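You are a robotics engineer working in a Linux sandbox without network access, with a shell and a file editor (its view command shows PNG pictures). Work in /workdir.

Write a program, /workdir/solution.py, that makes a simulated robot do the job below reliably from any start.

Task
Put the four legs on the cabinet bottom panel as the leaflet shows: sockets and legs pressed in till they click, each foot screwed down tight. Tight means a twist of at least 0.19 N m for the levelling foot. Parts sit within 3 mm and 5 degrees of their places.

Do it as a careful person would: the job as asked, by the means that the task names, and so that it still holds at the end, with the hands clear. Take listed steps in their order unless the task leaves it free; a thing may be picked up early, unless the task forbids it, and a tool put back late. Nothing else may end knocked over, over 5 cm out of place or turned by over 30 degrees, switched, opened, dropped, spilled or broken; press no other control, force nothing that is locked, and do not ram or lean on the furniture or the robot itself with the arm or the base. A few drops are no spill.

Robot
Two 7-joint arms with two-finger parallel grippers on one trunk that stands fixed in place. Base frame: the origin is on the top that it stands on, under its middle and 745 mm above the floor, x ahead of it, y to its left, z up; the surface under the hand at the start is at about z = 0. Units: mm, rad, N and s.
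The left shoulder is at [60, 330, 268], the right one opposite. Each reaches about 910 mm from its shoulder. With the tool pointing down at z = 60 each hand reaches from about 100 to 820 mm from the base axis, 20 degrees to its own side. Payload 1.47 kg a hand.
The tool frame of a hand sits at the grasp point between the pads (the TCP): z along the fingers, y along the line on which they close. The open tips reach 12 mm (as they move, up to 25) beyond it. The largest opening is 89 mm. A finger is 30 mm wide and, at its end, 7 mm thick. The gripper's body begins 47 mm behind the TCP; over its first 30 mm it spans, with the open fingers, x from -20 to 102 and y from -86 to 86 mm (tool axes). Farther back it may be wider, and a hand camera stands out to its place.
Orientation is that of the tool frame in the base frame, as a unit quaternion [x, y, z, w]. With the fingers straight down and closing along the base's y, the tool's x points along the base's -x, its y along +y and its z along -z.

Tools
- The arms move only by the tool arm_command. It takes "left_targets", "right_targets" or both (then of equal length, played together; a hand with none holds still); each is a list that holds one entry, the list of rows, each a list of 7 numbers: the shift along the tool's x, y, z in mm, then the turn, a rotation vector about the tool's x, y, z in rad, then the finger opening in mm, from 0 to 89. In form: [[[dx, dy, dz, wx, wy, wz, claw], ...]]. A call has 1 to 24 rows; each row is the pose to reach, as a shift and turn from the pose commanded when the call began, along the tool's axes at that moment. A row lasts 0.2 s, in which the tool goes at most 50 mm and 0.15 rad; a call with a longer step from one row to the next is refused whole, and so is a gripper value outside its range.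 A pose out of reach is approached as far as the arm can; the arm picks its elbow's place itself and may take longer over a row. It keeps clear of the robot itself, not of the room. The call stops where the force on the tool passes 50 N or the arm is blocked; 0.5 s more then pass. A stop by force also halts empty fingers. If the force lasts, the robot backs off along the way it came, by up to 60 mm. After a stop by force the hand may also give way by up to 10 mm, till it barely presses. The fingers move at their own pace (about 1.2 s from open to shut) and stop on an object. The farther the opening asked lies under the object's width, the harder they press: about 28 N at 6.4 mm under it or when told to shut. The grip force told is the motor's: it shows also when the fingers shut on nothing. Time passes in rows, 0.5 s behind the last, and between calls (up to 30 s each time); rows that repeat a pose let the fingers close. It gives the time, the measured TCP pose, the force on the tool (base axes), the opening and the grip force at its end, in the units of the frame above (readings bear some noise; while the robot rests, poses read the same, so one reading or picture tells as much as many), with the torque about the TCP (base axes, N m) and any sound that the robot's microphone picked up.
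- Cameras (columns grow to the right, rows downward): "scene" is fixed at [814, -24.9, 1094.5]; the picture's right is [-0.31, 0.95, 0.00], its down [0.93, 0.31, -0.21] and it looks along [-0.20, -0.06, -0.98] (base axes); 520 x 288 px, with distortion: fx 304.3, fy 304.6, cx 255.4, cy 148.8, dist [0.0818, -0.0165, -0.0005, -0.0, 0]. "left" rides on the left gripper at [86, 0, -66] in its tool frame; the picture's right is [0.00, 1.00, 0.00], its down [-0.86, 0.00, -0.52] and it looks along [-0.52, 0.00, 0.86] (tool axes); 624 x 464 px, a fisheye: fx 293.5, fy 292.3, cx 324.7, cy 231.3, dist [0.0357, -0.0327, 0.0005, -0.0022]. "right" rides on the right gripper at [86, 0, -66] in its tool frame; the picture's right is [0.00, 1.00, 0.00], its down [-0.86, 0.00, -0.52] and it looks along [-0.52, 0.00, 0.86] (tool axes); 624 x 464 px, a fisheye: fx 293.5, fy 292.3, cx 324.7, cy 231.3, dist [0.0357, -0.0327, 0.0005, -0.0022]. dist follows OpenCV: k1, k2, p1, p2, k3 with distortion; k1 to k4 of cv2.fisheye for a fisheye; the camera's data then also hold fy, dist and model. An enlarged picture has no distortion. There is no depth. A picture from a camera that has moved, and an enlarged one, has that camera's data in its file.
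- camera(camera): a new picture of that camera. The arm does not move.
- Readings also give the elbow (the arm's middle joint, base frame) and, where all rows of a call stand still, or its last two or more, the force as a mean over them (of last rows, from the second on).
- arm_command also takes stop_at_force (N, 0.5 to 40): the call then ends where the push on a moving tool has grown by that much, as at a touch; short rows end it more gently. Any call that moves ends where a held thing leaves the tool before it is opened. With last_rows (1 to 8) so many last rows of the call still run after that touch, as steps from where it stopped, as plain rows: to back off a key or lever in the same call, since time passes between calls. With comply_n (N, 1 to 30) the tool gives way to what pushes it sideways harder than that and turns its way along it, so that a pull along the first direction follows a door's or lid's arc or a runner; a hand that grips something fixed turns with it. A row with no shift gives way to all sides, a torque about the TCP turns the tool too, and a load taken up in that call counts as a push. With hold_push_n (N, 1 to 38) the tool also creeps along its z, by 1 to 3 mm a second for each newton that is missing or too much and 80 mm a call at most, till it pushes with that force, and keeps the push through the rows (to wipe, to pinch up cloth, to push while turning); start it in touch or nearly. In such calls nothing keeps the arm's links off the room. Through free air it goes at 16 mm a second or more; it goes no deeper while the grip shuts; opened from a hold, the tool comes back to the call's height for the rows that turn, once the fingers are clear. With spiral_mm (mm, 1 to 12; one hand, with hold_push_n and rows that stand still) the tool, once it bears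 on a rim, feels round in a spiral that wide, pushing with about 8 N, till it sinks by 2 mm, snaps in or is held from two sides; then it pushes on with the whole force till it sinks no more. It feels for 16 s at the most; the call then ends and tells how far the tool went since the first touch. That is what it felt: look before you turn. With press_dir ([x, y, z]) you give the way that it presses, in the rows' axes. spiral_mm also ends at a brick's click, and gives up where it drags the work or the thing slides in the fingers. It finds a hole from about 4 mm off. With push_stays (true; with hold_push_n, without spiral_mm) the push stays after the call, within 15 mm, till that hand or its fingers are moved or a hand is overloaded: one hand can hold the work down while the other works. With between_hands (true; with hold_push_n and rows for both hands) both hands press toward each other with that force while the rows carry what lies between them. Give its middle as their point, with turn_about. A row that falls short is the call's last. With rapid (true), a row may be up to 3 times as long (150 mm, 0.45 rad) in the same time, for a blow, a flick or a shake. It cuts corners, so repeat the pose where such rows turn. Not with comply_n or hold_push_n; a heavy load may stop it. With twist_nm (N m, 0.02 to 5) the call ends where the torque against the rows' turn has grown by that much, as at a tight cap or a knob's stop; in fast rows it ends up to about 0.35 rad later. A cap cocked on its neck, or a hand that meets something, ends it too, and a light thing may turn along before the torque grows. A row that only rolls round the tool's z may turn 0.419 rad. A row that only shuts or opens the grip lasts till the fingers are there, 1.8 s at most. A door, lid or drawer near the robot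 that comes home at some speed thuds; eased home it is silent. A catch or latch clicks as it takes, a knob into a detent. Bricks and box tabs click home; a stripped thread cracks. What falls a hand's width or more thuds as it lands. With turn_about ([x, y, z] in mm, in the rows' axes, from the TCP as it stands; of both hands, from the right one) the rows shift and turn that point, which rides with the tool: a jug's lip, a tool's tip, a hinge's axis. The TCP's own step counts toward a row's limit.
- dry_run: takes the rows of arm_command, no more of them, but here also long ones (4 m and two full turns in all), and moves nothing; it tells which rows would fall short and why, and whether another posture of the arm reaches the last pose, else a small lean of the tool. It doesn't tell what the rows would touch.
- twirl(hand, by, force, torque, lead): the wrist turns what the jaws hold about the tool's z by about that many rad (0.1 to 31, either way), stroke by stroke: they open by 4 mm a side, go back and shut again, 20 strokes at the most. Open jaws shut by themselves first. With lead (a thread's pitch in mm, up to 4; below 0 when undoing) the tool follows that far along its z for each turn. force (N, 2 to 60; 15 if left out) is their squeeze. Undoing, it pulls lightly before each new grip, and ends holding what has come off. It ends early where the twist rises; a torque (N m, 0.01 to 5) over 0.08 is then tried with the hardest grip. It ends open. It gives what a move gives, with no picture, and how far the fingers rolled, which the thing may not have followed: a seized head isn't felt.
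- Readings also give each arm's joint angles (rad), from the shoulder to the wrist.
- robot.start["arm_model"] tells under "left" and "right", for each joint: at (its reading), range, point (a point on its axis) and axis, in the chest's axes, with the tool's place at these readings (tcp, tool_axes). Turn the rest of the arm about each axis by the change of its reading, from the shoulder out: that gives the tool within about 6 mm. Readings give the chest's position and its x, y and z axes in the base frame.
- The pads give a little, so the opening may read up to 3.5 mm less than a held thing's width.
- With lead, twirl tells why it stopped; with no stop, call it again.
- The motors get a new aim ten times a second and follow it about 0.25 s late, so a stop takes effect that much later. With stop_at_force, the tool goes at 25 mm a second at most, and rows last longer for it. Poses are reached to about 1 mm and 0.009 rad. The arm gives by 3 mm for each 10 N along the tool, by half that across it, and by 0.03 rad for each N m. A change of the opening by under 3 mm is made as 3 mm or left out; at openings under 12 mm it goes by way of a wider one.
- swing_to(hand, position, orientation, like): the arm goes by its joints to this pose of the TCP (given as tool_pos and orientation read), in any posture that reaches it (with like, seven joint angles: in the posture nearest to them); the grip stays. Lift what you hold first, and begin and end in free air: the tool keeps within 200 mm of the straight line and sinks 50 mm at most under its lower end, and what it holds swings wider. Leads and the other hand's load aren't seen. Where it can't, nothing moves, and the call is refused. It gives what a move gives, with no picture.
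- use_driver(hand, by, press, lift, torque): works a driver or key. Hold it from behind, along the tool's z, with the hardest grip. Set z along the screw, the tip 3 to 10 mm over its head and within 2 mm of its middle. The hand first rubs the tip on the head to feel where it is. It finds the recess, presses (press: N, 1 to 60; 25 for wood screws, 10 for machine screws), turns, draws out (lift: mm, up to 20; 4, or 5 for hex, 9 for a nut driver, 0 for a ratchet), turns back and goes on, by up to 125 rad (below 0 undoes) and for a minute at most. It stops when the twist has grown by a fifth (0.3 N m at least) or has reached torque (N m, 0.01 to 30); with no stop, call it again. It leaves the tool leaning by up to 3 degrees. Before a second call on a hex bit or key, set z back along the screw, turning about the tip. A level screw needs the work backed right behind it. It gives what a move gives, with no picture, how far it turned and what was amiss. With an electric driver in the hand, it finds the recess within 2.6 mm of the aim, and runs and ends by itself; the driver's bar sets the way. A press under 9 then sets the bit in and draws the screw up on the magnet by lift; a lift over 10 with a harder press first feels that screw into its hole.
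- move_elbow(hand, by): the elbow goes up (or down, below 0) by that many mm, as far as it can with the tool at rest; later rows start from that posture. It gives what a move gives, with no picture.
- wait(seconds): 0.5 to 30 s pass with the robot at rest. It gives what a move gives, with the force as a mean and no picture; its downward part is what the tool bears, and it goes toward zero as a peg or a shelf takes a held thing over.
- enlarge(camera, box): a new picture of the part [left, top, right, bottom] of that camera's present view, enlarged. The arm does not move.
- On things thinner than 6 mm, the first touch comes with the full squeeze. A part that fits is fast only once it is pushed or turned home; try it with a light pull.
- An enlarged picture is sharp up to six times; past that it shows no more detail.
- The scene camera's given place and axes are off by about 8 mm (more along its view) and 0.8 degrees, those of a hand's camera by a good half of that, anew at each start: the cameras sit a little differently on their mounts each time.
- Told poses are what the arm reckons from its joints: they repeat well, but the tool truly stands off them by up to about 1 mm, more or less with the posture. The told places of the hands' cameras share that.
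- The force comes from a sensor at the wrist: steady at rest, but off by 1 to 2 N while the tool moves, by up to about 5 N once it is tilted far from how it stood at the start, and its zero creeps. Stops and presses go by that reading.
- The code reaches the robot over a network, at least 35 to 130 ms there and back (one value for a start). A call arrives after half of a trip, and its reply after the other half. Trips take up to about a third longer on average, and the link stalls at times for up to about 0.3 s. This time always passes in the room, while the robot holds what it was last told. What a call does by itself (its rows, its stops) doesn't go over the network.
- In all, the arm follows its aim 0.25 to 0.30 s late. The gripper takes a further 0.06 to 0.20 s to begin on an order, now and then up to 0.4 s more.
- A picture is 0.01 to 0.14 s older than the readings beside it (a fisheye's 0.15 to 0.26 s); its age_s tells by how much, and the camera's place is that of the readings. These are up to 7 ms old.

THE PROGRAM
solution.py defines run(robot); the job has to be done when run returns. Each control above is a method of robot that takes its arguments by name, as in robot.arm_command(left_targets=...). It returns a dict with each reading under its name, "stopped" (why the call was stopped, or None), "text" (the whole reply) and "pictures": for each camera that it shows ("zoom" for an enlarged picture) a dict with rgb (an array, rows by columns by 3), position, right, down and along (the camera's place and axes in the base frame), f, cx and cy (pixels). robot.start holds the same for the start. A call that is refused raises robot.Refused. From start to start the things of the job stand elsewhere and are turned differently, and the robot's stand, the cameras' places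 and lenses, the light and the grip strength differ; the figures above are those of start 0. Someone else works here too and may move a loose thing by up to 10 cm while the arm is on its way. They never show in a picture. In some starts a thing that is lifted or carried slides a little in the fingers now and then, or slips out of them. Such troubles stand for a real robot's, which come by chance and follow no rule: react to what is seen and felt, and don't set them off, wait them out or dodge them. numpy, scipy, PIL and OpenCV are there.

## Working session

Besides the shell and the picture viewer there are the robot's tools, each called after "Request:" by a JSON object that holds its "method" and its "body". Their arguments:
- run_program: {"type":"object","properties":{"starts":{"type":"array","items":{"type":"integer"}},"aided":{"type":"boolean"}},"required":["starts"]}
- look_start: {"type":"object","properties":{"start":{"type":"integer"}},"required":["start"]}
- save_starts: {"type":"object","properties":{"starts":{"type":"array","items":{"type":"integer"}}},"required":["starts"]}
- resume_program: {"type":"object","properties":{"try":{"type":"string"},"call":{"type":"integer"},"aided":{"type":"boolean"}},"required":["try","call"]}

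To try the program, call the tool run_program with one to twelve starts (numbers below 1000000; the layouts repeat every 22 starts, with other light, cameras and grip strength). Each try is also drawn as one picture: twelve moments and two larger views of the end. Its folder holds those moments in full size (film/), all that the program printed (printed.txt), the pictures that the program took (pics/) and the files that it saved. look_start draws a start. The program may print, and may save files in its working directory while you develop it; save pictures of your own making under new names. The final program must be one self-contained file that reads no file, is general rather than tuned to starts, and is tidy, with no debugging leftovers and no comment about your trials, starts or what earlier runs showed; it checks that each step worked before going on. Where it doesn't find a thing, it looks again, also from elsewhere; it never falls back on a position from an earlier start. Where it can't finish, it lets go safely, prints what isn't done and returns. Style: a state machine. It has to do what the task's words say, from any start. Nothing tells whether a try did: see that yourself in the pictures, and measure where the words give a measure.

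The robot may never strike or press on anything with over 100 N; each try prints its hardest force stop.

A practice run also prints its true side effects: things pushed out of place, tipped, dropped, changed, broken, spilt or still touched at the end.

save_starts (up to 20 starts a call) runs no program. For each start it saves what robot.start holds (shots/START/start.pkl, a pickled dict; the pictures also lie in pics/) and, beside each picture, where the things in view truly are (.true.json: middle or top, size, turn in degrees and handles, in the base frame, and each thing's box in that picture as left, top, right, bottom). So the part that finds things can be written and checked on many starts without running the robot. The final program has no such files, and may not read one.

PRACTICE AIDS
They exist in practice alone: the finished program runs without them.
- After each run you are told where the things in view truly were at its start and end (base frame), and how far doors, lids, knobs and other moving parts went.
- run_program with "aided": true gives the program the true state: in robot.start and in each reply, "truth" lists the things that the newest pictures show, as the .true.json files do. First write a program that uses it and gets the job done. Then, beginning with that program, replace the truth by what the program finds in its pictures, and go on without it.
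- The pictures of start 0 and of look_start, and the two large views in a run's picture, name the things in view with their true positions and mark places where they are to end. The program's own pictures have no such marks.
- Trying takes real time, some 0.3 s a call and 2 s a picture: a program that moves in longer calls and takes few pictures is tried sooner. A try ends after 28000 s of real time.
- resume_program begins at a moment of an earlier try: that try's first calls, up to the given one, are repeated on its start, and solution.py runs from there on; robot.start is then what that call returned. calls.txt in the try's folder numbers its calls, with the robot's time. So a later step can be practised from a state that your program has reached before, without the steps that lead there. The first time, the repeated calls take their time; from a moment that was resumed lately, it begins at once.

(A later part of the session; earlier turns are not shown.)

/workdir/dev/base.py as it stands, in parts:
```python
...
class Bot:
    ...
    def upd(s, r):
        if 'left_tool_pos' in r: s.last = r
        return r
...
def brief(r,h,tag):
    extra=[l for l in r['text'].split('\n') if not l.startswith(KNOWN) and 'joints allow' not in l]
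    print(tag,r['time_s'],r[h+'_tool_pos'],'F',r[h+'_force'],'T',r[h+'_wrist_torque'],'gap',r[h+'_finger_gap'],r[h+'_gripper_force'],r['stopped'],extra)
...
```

```bash
cd /workdir; cat runs/012*/printed.txt | head -70
```

```text
open 67.6 [565.2, 94.4, 102.1] F [-0.2, 0.1, 0.0] T [-0.01, -0.04, -0.01] gap 59.5 0.1 None []
   resync [ -1.    0.9 -10.9]
   resync [-1.   0.3 -1.4]
shut 73.1 [566.3, 94.3, 135.2] F [0.3, -0.2, 0.3] T [-0.06, -0.07, 0.0] gap 34.7 27.7 None []
twist 74.2 [566.3, 94.3, 135.2] F [-0.6, 0.1, 0.2] T [-0.04, -0.03, 0.21] gap 34.7 28.2 None []
twist 75.3 [566.4, 94.3, 135.2] F [-0.3, -0.1, 0.2] T [-0.07, -0.02, 0.41] gap 34.7 27.8 None []
twist 76.4 [566.5, 94.3, 135.2] F [0.0, -0.2, 0.2] T [-0.07, 0.0, 0.39] gap 34.7 27.8 None []
twist 77.5 [566.4, 94.3, 135.2] F [-0.6, 0.0, 0.1] T [-0.06, -0.06, 0.37] gap 34.7 27.7 None []
twist 78.5 [566.5, 94.3, 135.2] F [-0.2, -0.1, 0.1] T [-0.04, -0.04, 0.37] gap 34.7 28.2 None []
twist 79.6 [566.7, 94.3, 135.2] F [0.5, -0.2, 0.1] T [-0.01, -0.02, 0.32] gap 34.7 28.0 None []
twist 80.8 [566.6, 94.3, 135.2] F [-0.2, 0.1, 0.2] T [-0.04, 0.0, 0.34] gap 34.7 27.8 None []
twist 81.9 [566.9, 94.1, 135.2] F [0.6, -0.1, 0.4] T [-0.04, -0.03, 0.32] gap 34.7 27.9 None []
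twist 83.0 [566.7, 94.1, 135.2] F [-0.6, 0.1, 0.4] T [-0.04, -0.06, 0.32] gap 34.7 28.0 None []
twist 84.0 [566.9, 94.0, 135.2] F [0.2, 0.1, 0.2] T [-0.06, -0.03, 0.31] gap 34.7 28.0 None []
twist 85.1 [566.8, 94.0, 135.2] F [-0.6, 0.5, 0.0] T [-0.09, -0.04, 0.28] gap 34.7 28.3 None []
twist 86.2 [566.9, 94.0, 135.2] F [0.1, 0.0, 0.0] T [-0.04, -0.04, 0.28] gap 34.3 27.9 None []
twist 87.2 [566.8, 94.0, 135.2] F [-0.5, 0.1, 0.0] T [-0.02, -0.02, 0.27] gap 34.3 28.0 None []
twist 88.3 [567.0, 94.0, 135.2] F [0.2, -0.2, -0.1] T [-0.04, -0.03, 0.22] gap 34.3 27.3 None []
   TRUE [('cket', [566.0, 94.0, 27.0], 90.0, 0), (' leg', [566.0, 94.0, 79.0], 90.0, 0)]
open 89.8 [567.0, 94.0, 135.1] F [-0.2, 0.2, -0.3] T [-0.04, -0.03, -0.01] gap 45.6 0.1 None []
   TRUE [('cket', [566.0, 94.0, 27.0], 90.0, 0), (' leg', [566.0, 94.0, 79.0], 90.0, 0)]
   resync [1.4 0.2 0.9]
shut 93.3 [565.0, 94.1, 134.7] F [0.2, 0.2, -0.1] T [-0.01, -0.01, 0.02] gap 34.7 27.9 None []
bend x 94.5 [565.1, 94.1, 134.7] F [-2.6, 0.5, 0.6] T [-0.02, 0.0, 0.03] gap 34.7 28.6 None []
bend x 95.6 [565.1, 94.1, 134.7] F [-2.5, 0.6, 0.6] T [-0.04, 0.0, 0.03] gap 34.7 28.1 None []
bend x 96.7 [566.6, 94.1, 134.4] F [-2.4, 0.0, 0.2] T [-0.03, 0.15, 0.0] gap 34.7 28.0 None ['heard: pop']
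   TRUE [('cket', [566.0, 94.0, 27.0], 90.0, 0), (' leg', [567.0, 94.0, 79.0], 90.0, 1)]
open 97.9 [566.8, 94.1, 134.5] F [0.1, -0.1, 0.0] T [0.01, 0.01, -0.01] gap 44.9 0.1 None ['heard: snap']
   TRUE [('cket', [566.0, 94.0, 27.0], 90.0, 0), (' leg', [567.0, 94.0, 79.0], 90.0, 0)]
shut 100.4 [565.8, 94.0, 134.9] F [0.0, -0.1, -0.1] T [-0.02, 0.0, -0.01] gap 34.7 27.9 None []
bend y 101.5 [565.8, 94.0, 134.9] F [0.1, -0.2, 0.0] T [-0.02, -0.01, -0.01] gap 34.7 27.5 None []
bend y 102.6 [565.8, 94.0, 134.9] F [0.9, -2.2, -0.3] T [-0.04, -0.01, 0.01] gap 34.7 27.8 None []
bend y 103.7 [565.3, 95.0, 134.7] F [-0.5, -2.2, -0.1] T [-0.27, 0.01, -0.01] gap 34.7 28.1 None ['heard: pop']
   TRUE [('cket', [566.0, 94.0, 27.0], 90.0, 0), (' leg', [566.0, 95.0, 79.0], 90.0, 0)]
open 105.1 [565.2, 95.5, 134.5] F [-0.3, 0.2, 0.1] T [-0.03, -0.04, -0.01] gap 44.9 0.1 None ['heard: snap']
   TRUE [('cket', [566.0, 94.0, 27.0], 90.0, 0), (' leg', [566.0, 95.0, 79.0], 90.0, 0)]
shut 107.6 [565.4, 94.7, 134.7] F [-1.1, 2.3, 0.5] T [0.07, -0.05, -0.01] gap 34.7 28.1 None []
twist 108.7 [565.3, 94.8, 134.7] F [-1.2, 2.4, 0.4] T [0.19, -0.01, 0.35] gap 34.7 28.5 None []
twist 109.8 [565.3, 94.7, 134.7] F [-1.5, 2.7, 0.4] T [-0.01, -0.04, 0.37] gap 34.7 28.1 None []
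twist 110.9 [565.0, 94.8, 134.7] F [-1.5, 2.9, 0.9] T [0.16, 0.01, 0.34] gap 34.7 28.2 None []
twist 111.9 [565.0, 94.8, 134.6] F [-1.8, 3.0, 0.9] T [0.04, -0.02, 0.36] gap 34.7 28.1 None []
twist 113.0 [564.9, 94.8, 134.6] F [-1.5, 2.8, 0.9] T [0.04, -0.02, 0.35] gap 34.7 27.8 None []
twist 114.1 [564.7, 94.8, 134.6] F [-1.7, 3.4, 1.2] T [0.0, 0.0, 0.34] gap 34.7 27.6 None []
twist 115.3 [564.8, 93.4, 134.9] F [0.2, 1.2, -0.1] T [0.12, -0.04, 0.0] gap 34.7 27.4 None ['heard: pop']
   TRUE [('cket', [566.0, 94.0, 27.0], 90.0, 0), (' leg', [566.0, 94.0, 79.0], 90.0, 0)]
open 116.7 [564.9, 93.6, 134.7] F [-0.4, -0.1, 0.1] T [0.02, -0.06, -0.01] gap 44.9 0.0 None ['heard: snap']
   TRUE [('cket', [566.0, 94.0, 27.0], 90.0, 0), (' leg', [566.0, 94.0, 79.0], 90.0, 0)]
shut 119.2 [565.3, 93.7, 134.7] F [2.2, -1.0, 0.6] T [0.0, -0.04, -0.02] gap 34.7 27.8 None []
pull 120.3 [565.3, 93.7, 134.7] F [1.2, -0.6, -1.9] T [-0.03, -0.07, -0.01] gap 34.7 28.2 None []
pull 121.3 [564.9, 93.8, 134.7] F [0.7, -1.0, -6.8] T [0.02, -0.11, 0.02] gap 34.7 27.3 None []
pull 122.4 [564.6, 93.9, 135.4] F [-0.3, -0.7, -9.3] T [0.07, -0.07, 0.06] gap 34.7 27.7 None []
pull 124.3 [565.6, 93.8, 142.1] F [-0.1, -0.7, 4.0] T [-0.08, -0.12, -0.01] gap 34.7 27.8 None ['heard: pop']
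   TRUE [('cket', [566.0, 95.0, 27.0], 90.0, 0), (' leg', [566.0, 95.0, 80.0], 90.0, 1)]
spiral 141.5 [565.7, 93.5, 141.9] F [-0.2, 1.7, 7.0] T [0.14, -0.05, -0.01] gap 34.7 27.6 None ['the left tool went since the first touch: [0.0, -0.2, -0.2]']
open 144.0 [566.6, 92.8, 143.1] F [0.0, -0.5, -0.6] T [0.08, -0.01, -0.01] gap 44.9 0.0 None []
   TRUE [('cket', [566.0, 95.0, 27.0], 90.0, 0), (' leg', [566.0, 95.0, 80.0], 89.0, 0)]
```

```bash
cd /workdir; cat dev/base.py > solution.py; cat >> solution.py <<'EOF'
def run(robot):
    b=Bot(robot); h='left'; b.claw[h]=0
    T=(565.7,94.3)
    def tr():
        r=robot.camera(camera='right')
        print('   TRUE',[(t['name'][-4:],t['centre'],t['yaw'],t['tilt']) for t in r['truth'] if np.hypot(t['centre'][0]-T[0],t['centre'][1]-T[1])<40])
    def rows(l,tag,**kw):
        r=b.upd(robot.arm_command(left_targets=[[[0,0,0,0,0,float(a),float(c)] for a,c in l]],**kw)); brief(r,h,tag)
        F=np.array(r['left_force']); Tq=np.array(r['left_wrist_torque'])
        print('      ',r['left_joint angles'],'M',(Tq+np.cross([0,0,.125],F))[:2].round(2))
        return r
    rows([(.2,0),(.4,0),(.4,0),(.4,0)],'first')
    for s in range(24):
        r=rows([(0,62),(-.4,62),(-.8,62),(-.8,62),(-.8,0),(-.8,0),(-.8,0)],'back+shut')
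        if s<15: r=rows([(.2,0),(.4,0),(.6,0),(.8,0),(.8,0),(.8,0)],'turn')
        else:
            r=rows([(.04*i,0) for i in range(1,21)]+[(.8,0)]*2,'slow',twist_nm=0.12)
            if r['stopped']: break
        if s%4==0: tr()
    tr()
    for i in range(40):
        r=rows([(.015,0)]*3,'fine')
        if r['left_wrist_torque'][2]>0.75 or 'heard' in r: break
    tr()
EOF
```

```text
(no output)
```

Request:
{"method": "resume_program", "body": {"try": "010_start2", "call": 50, "aided": true}}

```text
start 2: the program ran to its end; ended at 272 s after 77 calls; force stops 0; side effects: lg foot is still touched; picture: runs/013_start2/film.png
truly, at the start (base frame, mm): leg socket middle [580.0, -471.0, 31.0], turned 90.0 degrees; cabinet leg middle [390.0, -471.0, 59.0], turned 90.0 degrees; levelling foot middle [485.0, -471.0, 27.0], turned 90.0 degrees; leg socket middle [580.0, -379.0, 31.0], turned 90.0 degrees; cabinet leg middle [390.0, -379.0, 59.0], turned 90.0 degrees; levelling foot middle [485.0, -379.0, 27.0], turned 90.0 degrees; leg socket middle [580.0, 229.0, 31.0], turned 90.0 degrees; cabinet leg middle [390.0, 229.0, 59.0], turned 90.0 degrees; levelling foot middle [485.0, 229.0, 27.0], turned 90.0 degrees; leg socket middle [580.0, 321.0, 31.0], turned 90.0 degrees; cabinet leg middle [390.0, 321.0, 59.0], turned 90.0 degrees; levelling foot middle [485.0, 321.0, 27.0], turned 90.0 degrees; cabinet bottom panel middle [485.0, -75.0, 9.0], turned 90.0 degrees; leg holder middle [485.0, 275.0, 11.0], turned 90.0 degrees; cabinet base leaflet middle [201.0, -48.0, 133.0], turned 85.0 degrees; leg holder middle [485.0, -425.0, 11.0], turned 90.0 degrees
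truly, at the end (base frame, mm): leg socket middle [580.0, -471.0, 31.0], turned 90.0 degrees; cabinet leg middle [390.0, -471.0, 59.0], turned 90.0 degrees; levelling foot middle [485.0, -471.0, 27.0], turned 90.0 degrees; leg socket middle [580.0, -379.0, 31.0], turned 90.0 degrees; cabinet leg middle [390.0, -379.0, 59.0], turned 90.0 degrees; levelling foot middle [485.0, -379.0, 27.0], turned 90.0 degrees; leg socket middle [566.0, 94.0, 27.0], turned 90.0 degrees; cabinet leg middle [566.0, 95.0, 79.0], turned 0.0 degrees; levelling foot middle [566.0, 95.0, 129.0], turned 28.0 degrees; leg socket middle [580.0, 321.0, 31.0], turned 90.0 degrees; cabinet leg middle [390.0, 321.0, 59.0], turned 90.0 degrees; levelling foot middle [485.0, 321.0, 27.0], turned 90.0 degrees; cabinet bottom panel middle [486.0, -75.0, 9.0], turned 90.0 degrees; leg holder middle [485.0, 275.0, 11.0], turned 90.0 degrees; cabinet base leaflet middle [201.0, -48.0, 133.0], turned 85.0 degrees; leg holder middle [485.0, -425.0, 11.0], turned 90.0 degrees
255.3 [566.2, 93.8, 159.4] F [-0.4, -0.9, -0.1] T [0.04, -0.08, 0.02] gap 56.1 27.8 None []
       [0.269, 0.363, 0.19, 1.777, -0.079, 1.009, -0.01] M [ 0.15 -0.13]
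fine 256.6 [566.2, 93.8, 159.4] F [0.8, -2.3, -0.3] T [0.0, -0.01, 0.02] gap 56.1 27.2 None []
       [0.267, 0.363, 0.192, 1.778, -0.079, 1.007, -0.021] M [0.29 0.09]
fine 257.9 [566.2, 93.8, 159.4] F [-0.1, -1.0, 0.3] T [0.04, -0.02, 0.01] gap 56.1 27.0 None []
       [0.265, 0.363, 0.194, 1.778, -0.08, 1.007, -0.037] M [ 0.16 -0.03]
fine 259.2 [566.2, 93.8, 159.4] F [0.6, -2.6, 0.2] T [0.03, -0.04, 0.02] gap 56.1 27.2 None []
       [0.262, 0.363, 0.197, 1.778, -0.08, 1.007, -0.054] M [0.36 0.03]
fine 260.5 [566.2, 93.7, 159.4] F [-0.3, -1.0, -0.2] T [0.03, -0.06, 0.01] gap 56.1 27.2 None []
       [0.26, 0.363, 0.199, 1.778, -0.082, 1.007, -0.07] M [ 0.16 -0.1 ]
fine 261.8 [566.1, 93.8, 159.4] F [0.7, -2.7, 0.2] T [0.05, -0.03, 0.03] gap 56.1 27.7 None []
       [0.258, 0.363, 0.201, 1.78, -0.082, 1.005, -0.08] M [0.39 0.06]
fine 263.1 [566.2, 93.7, 159.4] F [0.0, -1.0, 0.3] T [0.05, 0.0, 0.01] gap 56.1 27.4 None []
       [0.257, 0.363, 0.202, 1.778, -0.084, 1.007, -0.096] M [0.18 0.  ]
fine 264.3 [566.1, 93.8, 159.3] F [0.9, -2.9, 0.3] T [0.08, 0.0, 0.03] gap 56.1 27.2 None []
       [0.255, 0.363, 0.206, 1.78, -0.084, 1.005, -0.108] M [0.44 0.11]
fine 265.6 [566.1, 93.7, 159.3] F [-0.2, -0.9, -0.2] T [0.04, -0.05, 0.01] gap 56.1 27.6 None []
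       [0.253, 0.363, 0.208, 1.78, -0.086, 1.005, -0.124] M [ 0.15 -0.08]
fine 266.9 [566.1, 93.8, 159.3] F [0.3, -2.5, -0.3] T [0.02, -0.1, 0.02] gap 56.1 27.3 None []
       [0.251, 0.363, 0.209, 1.78, -0.086, 1.005, -0.141] M [ 0.33 -0.06]
fine 268.2 [566.1, 93.8, 159.3] F [0.2, -2.9, 0.0] T [0.06, -0.11, 0.03] gap 56.1 26.8 None []
       [0.25, 0.363, 0.213, 1.782, -0.087, 1.004, -0.157] M [ 0.42 -0.08]
fine 269.5 [566.1, 93.7, 159.3] F [-0.4, -1.4, 0.1] T [0.09, -0.08, 0.01] gap 56.1 27.3 None []
       [0.248, 0.363, 0.213, 1.78, -0.087, 1.005, -0.168] M [ 0.26 -0.13]
fine 270.8 [566.0, 93.8, 159.3] F [0.4, -2.6, -0.2] T [0.03, -0.09, 0.02] gap 56.1 27.3 None []
       [0.244, 0.363, 0.216, 1.782, -0.087, 1.004, -0.183] M [ 0.36 -0.04]
fine 272.1 [566.1, 94.3, 159.4] F [0.2, -0.8, 0.1] T [-0.14, -0.04, -0.01] gap 56.1 26.9 None ['heard: pop']
       [0.243, 0.361, 0.218, 1.784, -0.087, 1.002, -0.202] M [-0.04 -0.02]
   TRUE [('cket', [566.0, 94.0, 27.0], 90.0, 0), (' leg', [566.0, 95.0, 79.0], 0.0, 0), ('foot', [566.0, 95.0, 129.0], 28.0, 0)]
```

```bash
cd /workdir; cat runs/013*/printed.txt | cut -c1-200
```

```text
first 88.7 [566.2, 94.2, 159.4] F [-0.1, -0.2, 0.2] T [0.0, -0.03, -0.04] gap 55.8 27.5 None []
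       [0.3, 0.36, 0.155, 1.78, -0.07, 1.004, 0.091] M [ 0.02 -0.04]
back+shut 91.6 [566.6, 94.7, 160.0] F [0.1, -0.3, 0.0] T [0.0, 0.0, -0.01] gap 55.8 27.6 None ['heard: pop']
       [0.394, 0.358, 0.047, 1.775, -0.021, 1.011, 0.855] M [0.04 0.01]
turn 93.5 [566.3, 94.2, 160.0] F [-0.3, -0.6, 0.8] T [0.0, -0.05, -0.01] gap 55.8 27.4 None []
       [0.298, 0.36, 0.159, 1.778, -0.068, 1.007, 0.089] M [ 0.08 -0.09]
   TRUE [('cket', [566.0, 94.0, 27.0], 90.0, 0), (' leg', [566.0, 94.0, 79.0], 45.0, 0), ('foot', [566.0, 95.0, 137.0], 21.0, 0)]
back+shut 96.8 [566.5, 94.7, 159.9] F [-0.4, 0.3, 0.0] T [-0.04, -0.04, -0.02] gap 55.8 27.5 None ['heard: snap']
       [0.393, 0.358, 0.047, 1.777, -0.021, 1.009, 0.857] M [-0.08 -0.09]
turn 98.7 [566.4, 94.0, 159.5] F [0.6, -2.2, -0.1] T [-0.04, -0.05, -0.02] gap 55.8 27.7 None []
       [0.295, 0.361, 0.161, 1.778, -0.068, 1.005, 0.086] M [0.24 0.02]
back+shut 102.1 [566.9, 94.7, 159.8] F [-0.1, 0.0, 0.3] T [0.0, -0.01, -0.02] gap 55.8 27.0 None []
       [0.391, 0.358, 0.049, 1.777, -0.021, 1.007, 0.855] M [ 0.   -0.02]
turn 104.0 [566.6, 93.8, 159.5] F [0.8, -2.3, 0.2] T [-0.02, -0.01, 0.0] gap 55.8 27.4 None []
       [0.293, 0.361, 0.162, 1.777, -0.066, 1.007, 0.084] M [0.27 0.09]
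back+shut 107.3 [566.7, 94.7, 159.9] F [0.0, -0.2, 0.0] T [0.03, 0.02, -0.01] gap 55.8 27.2 None []
       [0.389, 0.358, 0.051, 1.777, -0.019, 1.007, 0.855] M [0.06 0.02]
turn 109.2 [566.7, 93.6, 159.6] F [0.7, -2.4, 0.4] T [-0.01, -0.01, 0.02] gap 55.8 27.2 None []
       [0.291, 0.363, 0.164, 1.777, -0.065, 1.007, 0.082] M [0.29 0.08]
back+shut 112.4 [566.8, 94.8, 159.9] F [-0.3, 0.1, 0.0] T [0.0, -0.04, -0.01] gap 55.8 27.7 None []
       [0.387, 0.356, 0.052, 1.778, -0.019, 1.005, 0.853] M [-0.01 -0.08]
turn 114.3 [566.7, 93.9, 159.4] F [0.2, -2.7, -0.3] T [0.02, -0.07, 0.02] gap 55.8 27.7 None []
       [0.288, 0.363, 0.166, 1.777, -0.065, 1.007, 0.079] M [ 0.36 -0.05]
   TRUE [('cket', [566.0, 94.0, 27.0], 90.0, 0), (' leg', [566.0, 94.0, 79.0], 45.0, 0), ('foot', [566.0, 95.0, 136.0], -163.0, 0)]
back+shut 117.8 [566.3, 94.5, 159.7] F [-0.4, 0.1, 0.2] T [0.01, -0.06, -0.01] gap 55.8 27.2 None []
       [0.387, 0.358, 0.054, 1.777, -0.019, 1.009, 0.853] M [-0.   -0.11]
turn 119.7 [566.4, 93.9, 159.3] F [-0.4, -0.4, -0.1] T [0.0, -0.04, -0.05] gap 55.8 26.8 None []
       [0.291, 0.363, 0.166, 1.775, -0.066, 1.011, 0.087] M [ 0.05 -0.09]
back+shut 122.7 [566.4, 94.5, 159.9] F [-0.4, 0.0, 0.0] T [0.02, -0.06, -0.02] gap 55.1 27.2 None []
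       [0.387, 0.358, 0.054, 1.777, -0.021, 1.009, 0.855] M [ 0.02 -0.11]
turn 124.6 [566.3, 93.9, 159.5] F [0.8, -2.6, 0.2] T [0.02, -0.01, -0.01] gap 55.1 27.8 None []
       [0.29, 0.363, 0.166, 1.777, -0.068, 1.009, 0.086] M [0.34 0.09]
back+shut 127.8 [566.6, 94.9, 159.8] F [0.0, 0.2, 0.0] T [-0.02, 0.01, -0.02] gap 55.1 27.4 None []
       [0.386, 0.358, 0.056, 1.777, -0.021, 1.009, 0.853] M [-0.04  0.01]
turn 129.7 [566.6, 94.0, 159.6] F [-0.1, -0.8, -0.1] T [0.01, 0.0, -0.04] gap 55.1 27.4 None []
       [0.29, 0.365, 0.166, 1.773, -0.068, 1.011, 0.089] M [ 0.11 -0.01]
back+shut 132.8 [566.7, 94.6, 159.7] F [-0.3, -0.4, -0.1] T [0.07, -0.03, -0.02] gap 55.1 27.3 None []
       [0.386, 0.36, 0.056, 1.775, -0.023, 1.011, 0.857] M [ 0.12 -0.07]
turn 134.8 [566.6, 93.8, 159.3] F [0.6, -2.4, -0.3] T [-0.04, -0.03, 0.01] gap 55.1 28.0 None []
       [0.288, 0.363, 0.169, 1.775, -0.07, 1.009, 0.082] M [0.26 0.04]
   TRUE [('cket', [566.0, 94.0, 27.0], 90.0, 0), (' leg', [566.0, 94.0, 79.0], 45.0, 0), ('foot', [566.0, 95.0, 134.0], 13.0, 0)]
back+shut 137.9 [566.5, 94.5, 160.3] F [-1.5, 0.5, 2.7] T [0.01, -0.08, -0.02] gap 55.1 27.6 None []
       [0.386, 0.358, 0.058, 1.775, -0.023, 1.011, 0.855] M [-0.05 -0.27]
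turn 139.8 [566.5, 94.0, 159.9] F [-0.3, -0.6, -0.4] T [0.02, -0.07, -0.03] gap 55.1 27.1 None []
       [0.288, 0.363, 0.168, 1.775, -0.07, 1.011, 0.091] M [ 0.1  -0.11]
back+shut 142.8 [566.0, 94.5, 159.5] F [-0.2, -0.2, 0.3] T [0.01, 0.16, -0.01] gap 54.7 27.0 None []
       [0.384, 0.356, 0.058, 1.782, -0.021, 1.004, 0.857] M [0.04 0.14]
turn 144.8 [566.1, 94.1, 159.1] F [-0.2, -0.5, 0.1] T [0.03, -0.01, -0.01] gap 54.7 26.9 None []
       [0.286, 0.363, 0.169, 1.777, -0.068, 1.011, 0.086] M [ 0.09 -0.04]
back+shut 148.0 [566.2, 94.4, 160.2] F [-0.4, 0.0, 0.0] T [0.04, -0.02, -0.01] gap 54.7 27.4 None []
       [0.386, 0.36, 0.058, 1.775, -0.026, 1.012, 0.86] M [ 0.04 -0.07]
turn 149.9 [566.1, 94.0, 159.8] F [0.0, -0.7, -0.2] T [0.08, 0.01, -0.03] gap 54.7 26.6 None []
       [0.29, 0.361, 0.169, 1.777, -0.073, 1.009, 0.091] M [0.17 0.01]
back+shut 153.1 [566.2, 94.7, 159.4] F [-0.3, 0.1, -0.2] T [0.01, -0.03, -0.02] gap 54.7 27.1 None []
       [0.384, 0.36, 0.058, 1.775, -0.024, 1.011, 0.857] M [-0.   -0.07]
turn 155.0 [566.4, 93.8, 159.1] F [0.0, -0.3, 0.2] T [-0.01, 0.0, -0.04] gap 54.7 27.5 None []
       [0.288, 0.363, 0.169, 1.775, -0.073, 1.011, 0.094] M [0.03 0.  ]
   TRUE [('cket', [566.0, 94.0, 27.0], 90.0, 0), (' leg', [566.0, 94.0, 79.0], 45.0, 0), ('foot', [566.0, 94.0, 133.0], -170.0, 0)]
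back+shut 158.3 [566.3, 94.5, 159.5] F [-0.3, 0.0, -0.3] T [0.04, -0.01, -0.01] gap 55.1 26.5 None []
       [0.384, 0.36, 0.059, 1.775, -0.023, 1.011, 0.859] M [ 0.04 -0.05]
turn 160.2 [566.3, 94.0, 159.1] F [0.1, -0.3, 0.4] T [0.0, 0.03, 0.01] gap 55.1 27.0 None []
       [0.286, 0.365, 0.171, 1.775, -0.072, 1.011, 0.087] M [0.04 0.04]
back+shut 163.4 [566.3, 94.5, 159.6] F [-0.2, -0.1, 0.4] T [0.02, -0.05, -0.02] gap 55.1 26.8 None []
       [0.384, 0.354, 0.059, 1.785, -0.028, 0.998, 0.862] M [ 0.03 -0.08]
turn 165.3 [566.5, 94.2, 159.3] F [0.1, -0.4, 0.0] T [-0.03, 0.0, -0.02] gap 55.1 26.5 None ['heard: pop']
       [0.284, 0.36, 0.171, 1.784, -0.07, 0.998, 0.087] M [0.02 0.01]
back+shut 169.1 [566.3, 94.4, 159.9] F [0.0, 0.2, 0.3] T [-0.01, 0.01, -0.05] gap 55.8 26.9 None ['heard: snap']
       [0.384, 0.356, 0.059, 1.778, -0.028, 1.005, 0.86] M [-0.04  0.01]
slow 174.6 [566.3, 94.2, 159.5] F [-0.3, -0.2, -0.1] T [0.01, -0.04, 0.01] gap 55.8 27.0 None []
       [0.286, 0.36, 0.171, 1.78, -0.072, 1.004, 0.093] M [ 0.04 -0.08]
back+shut 177.8 [566.4, 94.5, 159.5] F [-0.3, 0.2, 0.4] T [0.02, -0.02, 0.0] gap 55.8 27.6 None []
       [0.384, 0.358, 0.059, 1.778, -0.026, 1.007, 0.86] M [-0.01 -0.06]
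slow 182.9 [566.4, 94.1, 159.1] F [-0.2, -0.7, 0.0] T [0.09, -0.02, 0.0] gap 55.8 26.9 None []
       [0.284, 0.361, 0.173, 1.778, -0.073, 1.005, 0.087] M [ 0.18 -0.04]
   TRUE [('cket', [566.0, 94.0, 27.0], 90.0, 0), (' leg', [566.0, 95.0, 79.0], 38.0, 0), ('foot', [566.0, 95.0, 131.0], 6.0, 0)]
back+shut 186.3 [566.3, 94.5, 160.2] F [0.0, -0.3, 0.1] T [0.05, 0.0, -0.02] gap 55.8 27.5 None []
       [0.382, 0.356, 0.061, 1.778, -0.024, 1.007, 0.86] M [0.09 0.  ]
slow 191.8 [566.3, 94.2, 159.8] F [-0.7, -0.1, -0.3] T [0.0, -0.1, 0.01] gap 55.8 27.2 None []
       [0.284, 0.361, 0.173, 1.777, -0.072, 1.009, 0.091] M [ 0.01 -0.19]
back+shut 194.8 [566.2, 94.5, 159.7] F [-0.4, 0.5, -0.2] T [-0.06, -0.05, -0.02] gap 55.8 27.4 None []
       [0.38, 0.358, 0.061, 1.778, -0.024, 1.007, 0.857] M [-0.12 -0.1 ]
slow 201.1 [566.1, 94.2, 159.3] F [-0.5, 0.1, 0.1] T [-0.02, -0.06, 0.0] gap 55.8 27.9 None []
       [0.284, 0.363, 0.173, 1.777, -0.072, 1.009, 0.093] M [-0.03 -0.12]
back+shut 204.3 [567.0, 94.9, 160.2] F [0.3, 0.0, 0.5] T [0.02, -0.02, -0.03] gap 55.8 27.0 None []
       [0.379, 0.358, 0.063, 1.775, -0.023, 1.009, 0.855] M [0.02 0.02]
slow 209.4 [566.4, 94.1, 159.9] F [0.0, -0.7, -0.1] T [0.08, -0.02, -0.02] gap 55.8 27.7 None ['heard: pop']
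       [0.283, 0.363, 0.173, 1.777, -0.07, 1.009, 0.093] M [ 0.17 -0.02]
back+shut 212.7 [566.3, 94.5, 159.7] F [-0.3, 0.4, 0.3] T [-0.03, -0.02, -0.02] gap 56.1 27.3 None ['heard: snap']
       [0.382, 0.36, 0.061, 1.775, -0.028, 1.011, 0.862] M [-0.08 -0.06]
slow 218.1 [566.1, 93.9, 159.5] F [-0.1, -0.7, 0.0] T [-0.02, -0.03, 0.0] gap 56.1 27.1 None []
       [0.284, 0.361, 0.175, 1.778, -0.075, 1.007, 0.091] M [ 0.07 -0.04]
   TRUE [('cket', [566.0, 94.0, 27.0], 90.0, 0), (' leg', [566.0, 94.0, 79.0], 0.0, 0), ('foot', [566.0, 94.0, 130.0], -177.0, 0)]
back+shut 221.5 [566.4, 94.4, 159.9] F [-0.6, 0.1, -0.3] T [-0.02, -0.1, -0.01] gap 56.1 27.5 None []
       [0.38, 0.358, 0.063, 1.777, -0.026, 1.009, 0.859] M [-0.03 -0.18]
slow 227.4 [566.2, 94.0, 159.6] F [-0.3, -1.0, -0.1] T [0.05, -0.07, 0.01] gap 56.1 27.0 None []
       [0.283, 0.363, 0.175, 1.777, -0.073, 1.007, 0.089] M [ 0.18 -0.11]
back+shut 230.7 [566.5, 94.6, 160.2] F [-1.0, 0.7, 2.0] T [-0.02, -0.01, -0.02] gap 56.1 27.5 None []
       [0.38, 0.358, 0.063, 1.775, -0.026, 1.011, 0.86] M [-0.11 -0.14]
slow 236.9 [566.2, 93.9, 160.2] F [-0.2, -0.3, -0.2] T [0.02, -0.04, 0.0] gap 56.1 28.0 None []
       [0.283, 0.363, 0.175, 1.775, -0.073, 1.011, 0.093] M [ 0.06 -0.06]
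back+shut 240.3 [566.3, 94.8, 159.8] F [-0.7, -0.1, 0.4] T [0.01, -0.09, -0.02] gap 56.1 27.4 None []
       [0.379, 0.358, 0.065, 1.777, -0.024, 1.009, 0.859] M [ 0.02 -0.18]
slow 246.2 [566.3, 93.8, 159.4] F [0.6, -2.8, -0.2] T [0.03, -0.04, 0.01] gap 56.1 27.4 None []
       [0.281, 0.363, 0.176, 1.777, -0.072, 1.009, 0.093] M [0.38 0.03]
   TRUE [('cket', [566.0, 94.0, 27.0], 90.0, 0), (' leg', [566.0, 94.0, 79.0], 0.0, 0), ('foot', [566.0, 95.0, 129.0], 46.0, 0)]
fine 247.7 [566.3, 93.8, 159.4] F [0.2, -1.0, 0.0] T [0.05, 0.03, 0.03] gap 56.1 27.7 None []
       [0.279, 0.365, 0.178, 1.775, -0.073, 1.011, 0.073] M [0.18 0.06]
fine 248.9 [566.3, 93.8, 159.4] F [0.7, -2.8, -0.2] T [0.06, -0.04, 0.02] gap 56.1 27.2 None []
       [0.278, 0.363, 0.18, 1.777, -0.073, 1.009, 0.061] M [0.41 0.05]
fine 250.2 [566.3, 93.8, 159.4] F [0.1, -1.3, -0.2] T [0.09, 0.0, 0.03] gap 56.1 27.6 None []
       [0.276, 0.363, 0.182, 1.775, -0.075, 1.011, 0.047] M [0.25 0.01]
fine 251.5 [566.2, 93.8, 159.4] F [0.9, -2.5, -0.1] T [0.02, -0.02, 0.02] gap 56.1 27.4 None []
       [0.274, 0.363, 0.185, 1.777, -0.075, 1.009, 0.03] M [0.33 0.09]
fine 252.8 [566.3, 93.8, 159.4] F [0.0, -1.0, 0.2] T [0.05, -0.02, 0.02] gap 56.1 27.1 None []
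       [0.272, 0.363, 0.185, 1.777, -0.077, 1.009, 0.023] M [ 0.18 -0.02]
fine 254.0 [566.2, 93.8, 159.4] F [0.4, -2.3, -0.1] T [0.0, -0.09, 0.02] gap 56.1 27.2 None []
       [0.271, 0.363, 0.188, 1.778, -0.077, 1.007, 0.005] M [ 0.29 -0.04]
fine 255.3 [566.2, 93.8, 159.4] F [-0.4, -0.9, -0.1] T [0.04, -0.08, 0.02] gap 56.1 27.8 None []
       [0.269, 0.363, 0.19, 1.777, -0.079, 1.009, -0.01] M [ 0.15 -0.13]
fine 256.6 [566.2, 93.8, 159.4] F [0.8, -2.3, -0.3] T [0.0, -0.01, 0.02] gap 56.1 27.2 None []
       [0.267, 0.363, 0.192, 1.778, -0.079, 1.007, -0.021] M [0.29 0.09]
fine 257.9 [566.2, 93.8, 159.4] F [-0.1, -1.0, 0.3] T [0.04, -0.02, 0.01] gap 56.1 27.0 None []
       [0.265, 0.363, 0.194, 1.778, -0.08, 1.007, -0.037] M [ 0.16 -0.03]
fine 259.2 [566.2, 93.8, 159.4] F [0.6, -2.6, 0.2] T [0.03, -0.04, 0.02] gap 56.1 27.2 None []
       [0.262, 0.363, 0.197, 1.778, -0.08, 1.007, -0.054] M [0.36 0.03]
fine 260.5 [566.2, 93.7, 159.4] F [-0.3, -1.0, -0.2] T [0.03, -0.06, 0.01] gap 56.1 27.2 None []
       [0.26, 0.363, 0.199, 1.778, -0.082, 1.007, -0.07] M [ 0.16 -0.1 ]
fine 261.8 [566.1, 93.8, 159.4] F [0.7, -2.7, 0.2] T [0.05, -0.03, 0.03] gap 56.1 27.7 None []
       [0.258, 0.363, 0.201, 1.78, -0.082, 1.005, -0.08] M [0.39 0.06]
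fine 263.1 [566.2, 93.7, 159.4] F [0.0, -1.0, 0.3] T [0.05, 0.0, 0.01] gap 56.1 27.4 None []
       [0.257, 0.363, 0.202, 1.778, -0.084, 1.007, -0.096] M [0.18 0.  ]
fine 264.3 [566.1, 93.8, 159.3] F [0.9, -2.9, 0.3] T [0.08, 0.0, 0.03] gap 56.1 27.2 None []
       [0.255, 0.363, 0.206, 1.78, -0.084, 1.005, -0.108] M [0.44 0.11]
fine 265.6 [566.1, 93.7, 159.3] F [-0.2, -0.9, -0.2] T [0.04, -0.05, 0.01] gap 56.1 27.6 None []
       [0.253, 0.363, 0.208, 1.78, -0.086, 1.005, -0.124] M [ 0.15 -0.08]
fine 266.9 [566.1, 93.8, 159.3] F [0.3, -2.5, -0.3] T [0.02, -0.1, 0.02] gap 56.1 27.3 None []
       [0.251, 0.363, 0.209, 1.78, -0.086, 1.005, -0.141] M [ 0.33 -0.06]
fine 268.2 [566.1, 93.8, 159.3] F [0.2, -2.9, 0.0] T [0.06, -0.11, 0.03] gap 56.1 26.8 None []
       [0.25, 0.363, 0.213, 1.782, -0.087, 1.004, -0.157] M [ 0.42 -0.08]
fine 269.5 [566.1, 93.7, 159.3] F [-0.4, -1.4, 0.1] T [0.09, -0.08, 0.01] gap 56.1 27.3 None []
       [0.248, 0.363, 0.213, 1.78, -0.087, 1.005, -0.168] M [ 0.26 -0.13]
fine 270.8 [566.0, 93.8, 159.3] F [0.4, -2.6, -0.2] T [0.03, -0.09, 0.02] gap 56.1 27.3 None []
       [0.244, 0.363, 0.216, 1.782, -0.087, 1.004, -0.183] M [ 0.36 -0.04]
fine 272.1 [566.1, 94.3, 159.4] F [0.2, -0.8, 0.1] T [-0.14, -0.04, -0.01] gap 56.1 26.9 None ['heard: pop']
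       [0.243, 0.361, 0.218, 1.784, -0.087, 1.002, -0.202] M [-0.04 -0.02]
   TRUE [('cket', [566.0, 94.0, 27.0], 90.0, 0), (' leg', [566.0, 95.0, 79.0], 0.0, 0), ('foot', [566.0, 95.0, 129.0], 28.0, 0)]
```

```bash
cd /workdir; ls; ls runs dev; cat dev/base.py; cat solution.py | sed -n '/^def run/,$p'
```

```text
dev
pics
runs
shots
solution.py
start0
dev:
ba0.py
base.py
mont.py
util.py

runs:
003_start2
004_start2
005_start2
006_start2
007_start2
008_start0
008_start1
008_start5
009_start2
010_start2
011_start2
012_start2
013_start2
import numpy as np, cv2, time
from scipy.spatial.transform import Rotation as Rot

DOWN = np.array([[-1.,0,0],[0,1,0],[0,0,-1]])
def Rz(a): return Rot.from_rotvec([0,0,a]).as_matrix()
def Ry(a): return Rot.from_rotvec([0,a,0]).as_matrix()
def Rx(a): return Rot.from_rotvec([a,0,0]).as_matrix()

class Bot:
    def __init__(s, robot):
        s.r = robot; s.last = robot.start
        s.claw = {'left':89.,'right':89.}
        s.cmd={h:s.meas(h) for h in s.claw}
    def sync(s,h): s.cmd[h]=s.meas(h)
    def pose(s,h): return s.cmd[h]
    def upd(s, r):
        if 'left_tool_pos' in r: s.last = r
        return r
    def meas(s,h):
        return np.array(s.last[h+'_tool_pos'],float), Rot.from_quat(s.last[h+'_orientation']).as_matrix()
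    def go(s,h,p,R=None,claw=None,step=40.,astep=0.12,hold=0,**kw):
        p0,R0 = s.pose(h)
        if R is None: R=R0
        if claw is not None: s.claw[h]=claw
        d = R0.T@(np.array(p,float)-p0); w = Rot.from_matrix(R0.T@R).as_rotvec()
        n = max(1,int(np.ceil(max(np.linalg.norm(d)/step,np.linalg.norm(w)/astep))))
        if n+hold>24:
            f=20/n
            r=s.go(h,p0+(np.array(p)-p0)*f,R0@Rot.from_rotvec(w*f).as_matrix(),None,step,astep,0,**kw)
            if r['stopped']: return r
            return s.go(h,p,R,None,step,astep,hold,**kw)
        rows=[[*map(float,d*min(i,n)/n),*map(float,w*min(i,n)/n),float(s.claw[h])] for i in range(1,n+1+hold)]
        r=s.upd(s.r.arm_command(**{h+'_targets':[rows]},**kw))
        s.cmd[h]=(np.array(p,float),R)
        if r['stopped'] or 'hold_push_n' in kw: s.cmd[h]=(s.meas(h)[0],R)
        return r
def show(r,tag=''):
    print('---',tag); print(r['text'])
def proj(p,P):
    d=np.array(P,float)-p['position']; x,y,z=d@p['right'],d@p['down'],d@p['along']
    if p.get('model')=='fisheye':
        r=np.hypot(x,y); th=np.arctan2(r,z); k=p['dist']; td=th*(1+k[0]*th**2+k[1]*th**4+k[2]*th**6+k[3]*th**8)
        return np.array([p['cx']+p['f']*td*x/r,p['cy']+p['fy']*td*y/r])
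    return np.array([p['cx']+p['f']*x/z,p['cy']+p['f']*y/z])
KNOWN=('time_s','left_','right_','chest')
def brief(r,h,tag):
    extra=[l for l in r['text'].split('\n') if not l.startswith(KNOWN) and 'joints allow' not in l]
    print(tag,r['time_s'],r[h+'_tool_pos'],'F',r[h+'_force'],'T',r[h+'_wrist_torque'],'gap',r[h+'_finger_gap'],r[h+'_gripper_force'],r['stopped'],extra)
def zoom(robot,cam,p,P,w):
    u=proj(p,P)
    return robot.enlarge(camera=cam,box=[int(max(0,u[0]-w)),int(max(0,u[1]-w)),int(min(623,u[0]+w)),int(min(463,u[1]+w))])
def mv(b,h,p,R=None,**kw):
    for i in range(3):
        r=b.go(h,p,R,**kw)
        m,Rm=b.meas(h)
        if r['stopped'] or (np.linalg.norm(m-p)<1.6 and np.linalg.norm(Rot.from_matrix(Rm@b.pose(h)[1].T).as_rotvec())<0.012): return r
        print('   resync',m-p)
        R=b.pose(h)[1]; b.sync(h)
    return r
def run(robot):
    b=Bot(robot); h='left'; b.claw[h]=0
    T=(565.7,94.3)
    def tr():
        r=robot.camera(camera='right')
        print('   TRUE',[(t['name'][-4:],t['centre'],t['yaw'],t['tilt']) for t in r['truth'] if np.hypot(t['centre'][0]-T[0],t['centre'][1]-T[1])<40])
    def rows(l,tag,**kw):
        r=b.upd(robot.arm_command(left_targets=[[[0,0,0,0,0,float(a),float(c)] for a,c in l]],**kw)); brief(r,h,tag)
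        F=np.array(r['left_force']); Tq=np.array(r['left_wrist_torque'])
        print('      ',r['left_joint angles'],'M',(Tq+np.cross([0,0,.125],F))[:2].round(2))
        return r
    rows([(.2,0),(.4,0),(.4,0),(.4,0)],'first')
    for s in range(24):
        r=rows([(0,62),(-.4,62),(-.8,62),(-.8,62),(-.8,0),(-.8,0),(-.8,0)],'back+shut')
        if s<15: r=rows([(.2,0),(.4,0),(.6,0),(.8,0),(.8,0),(.8,0)],'turn')
        else:
            r=rows([(.04*i,0) for i in range(1,21)]+[(.8,0)]*2,'slow',twist_nm=0.12)
            if r['stopped']: break
        if s%4==0: tr()
    tr()
    for i in range(40):
        r=rows([(.015,0)]*3,'fine')
        if r['left_wrist_torque'][2]>0.75 or 'heard' in r: break
    tr()
```

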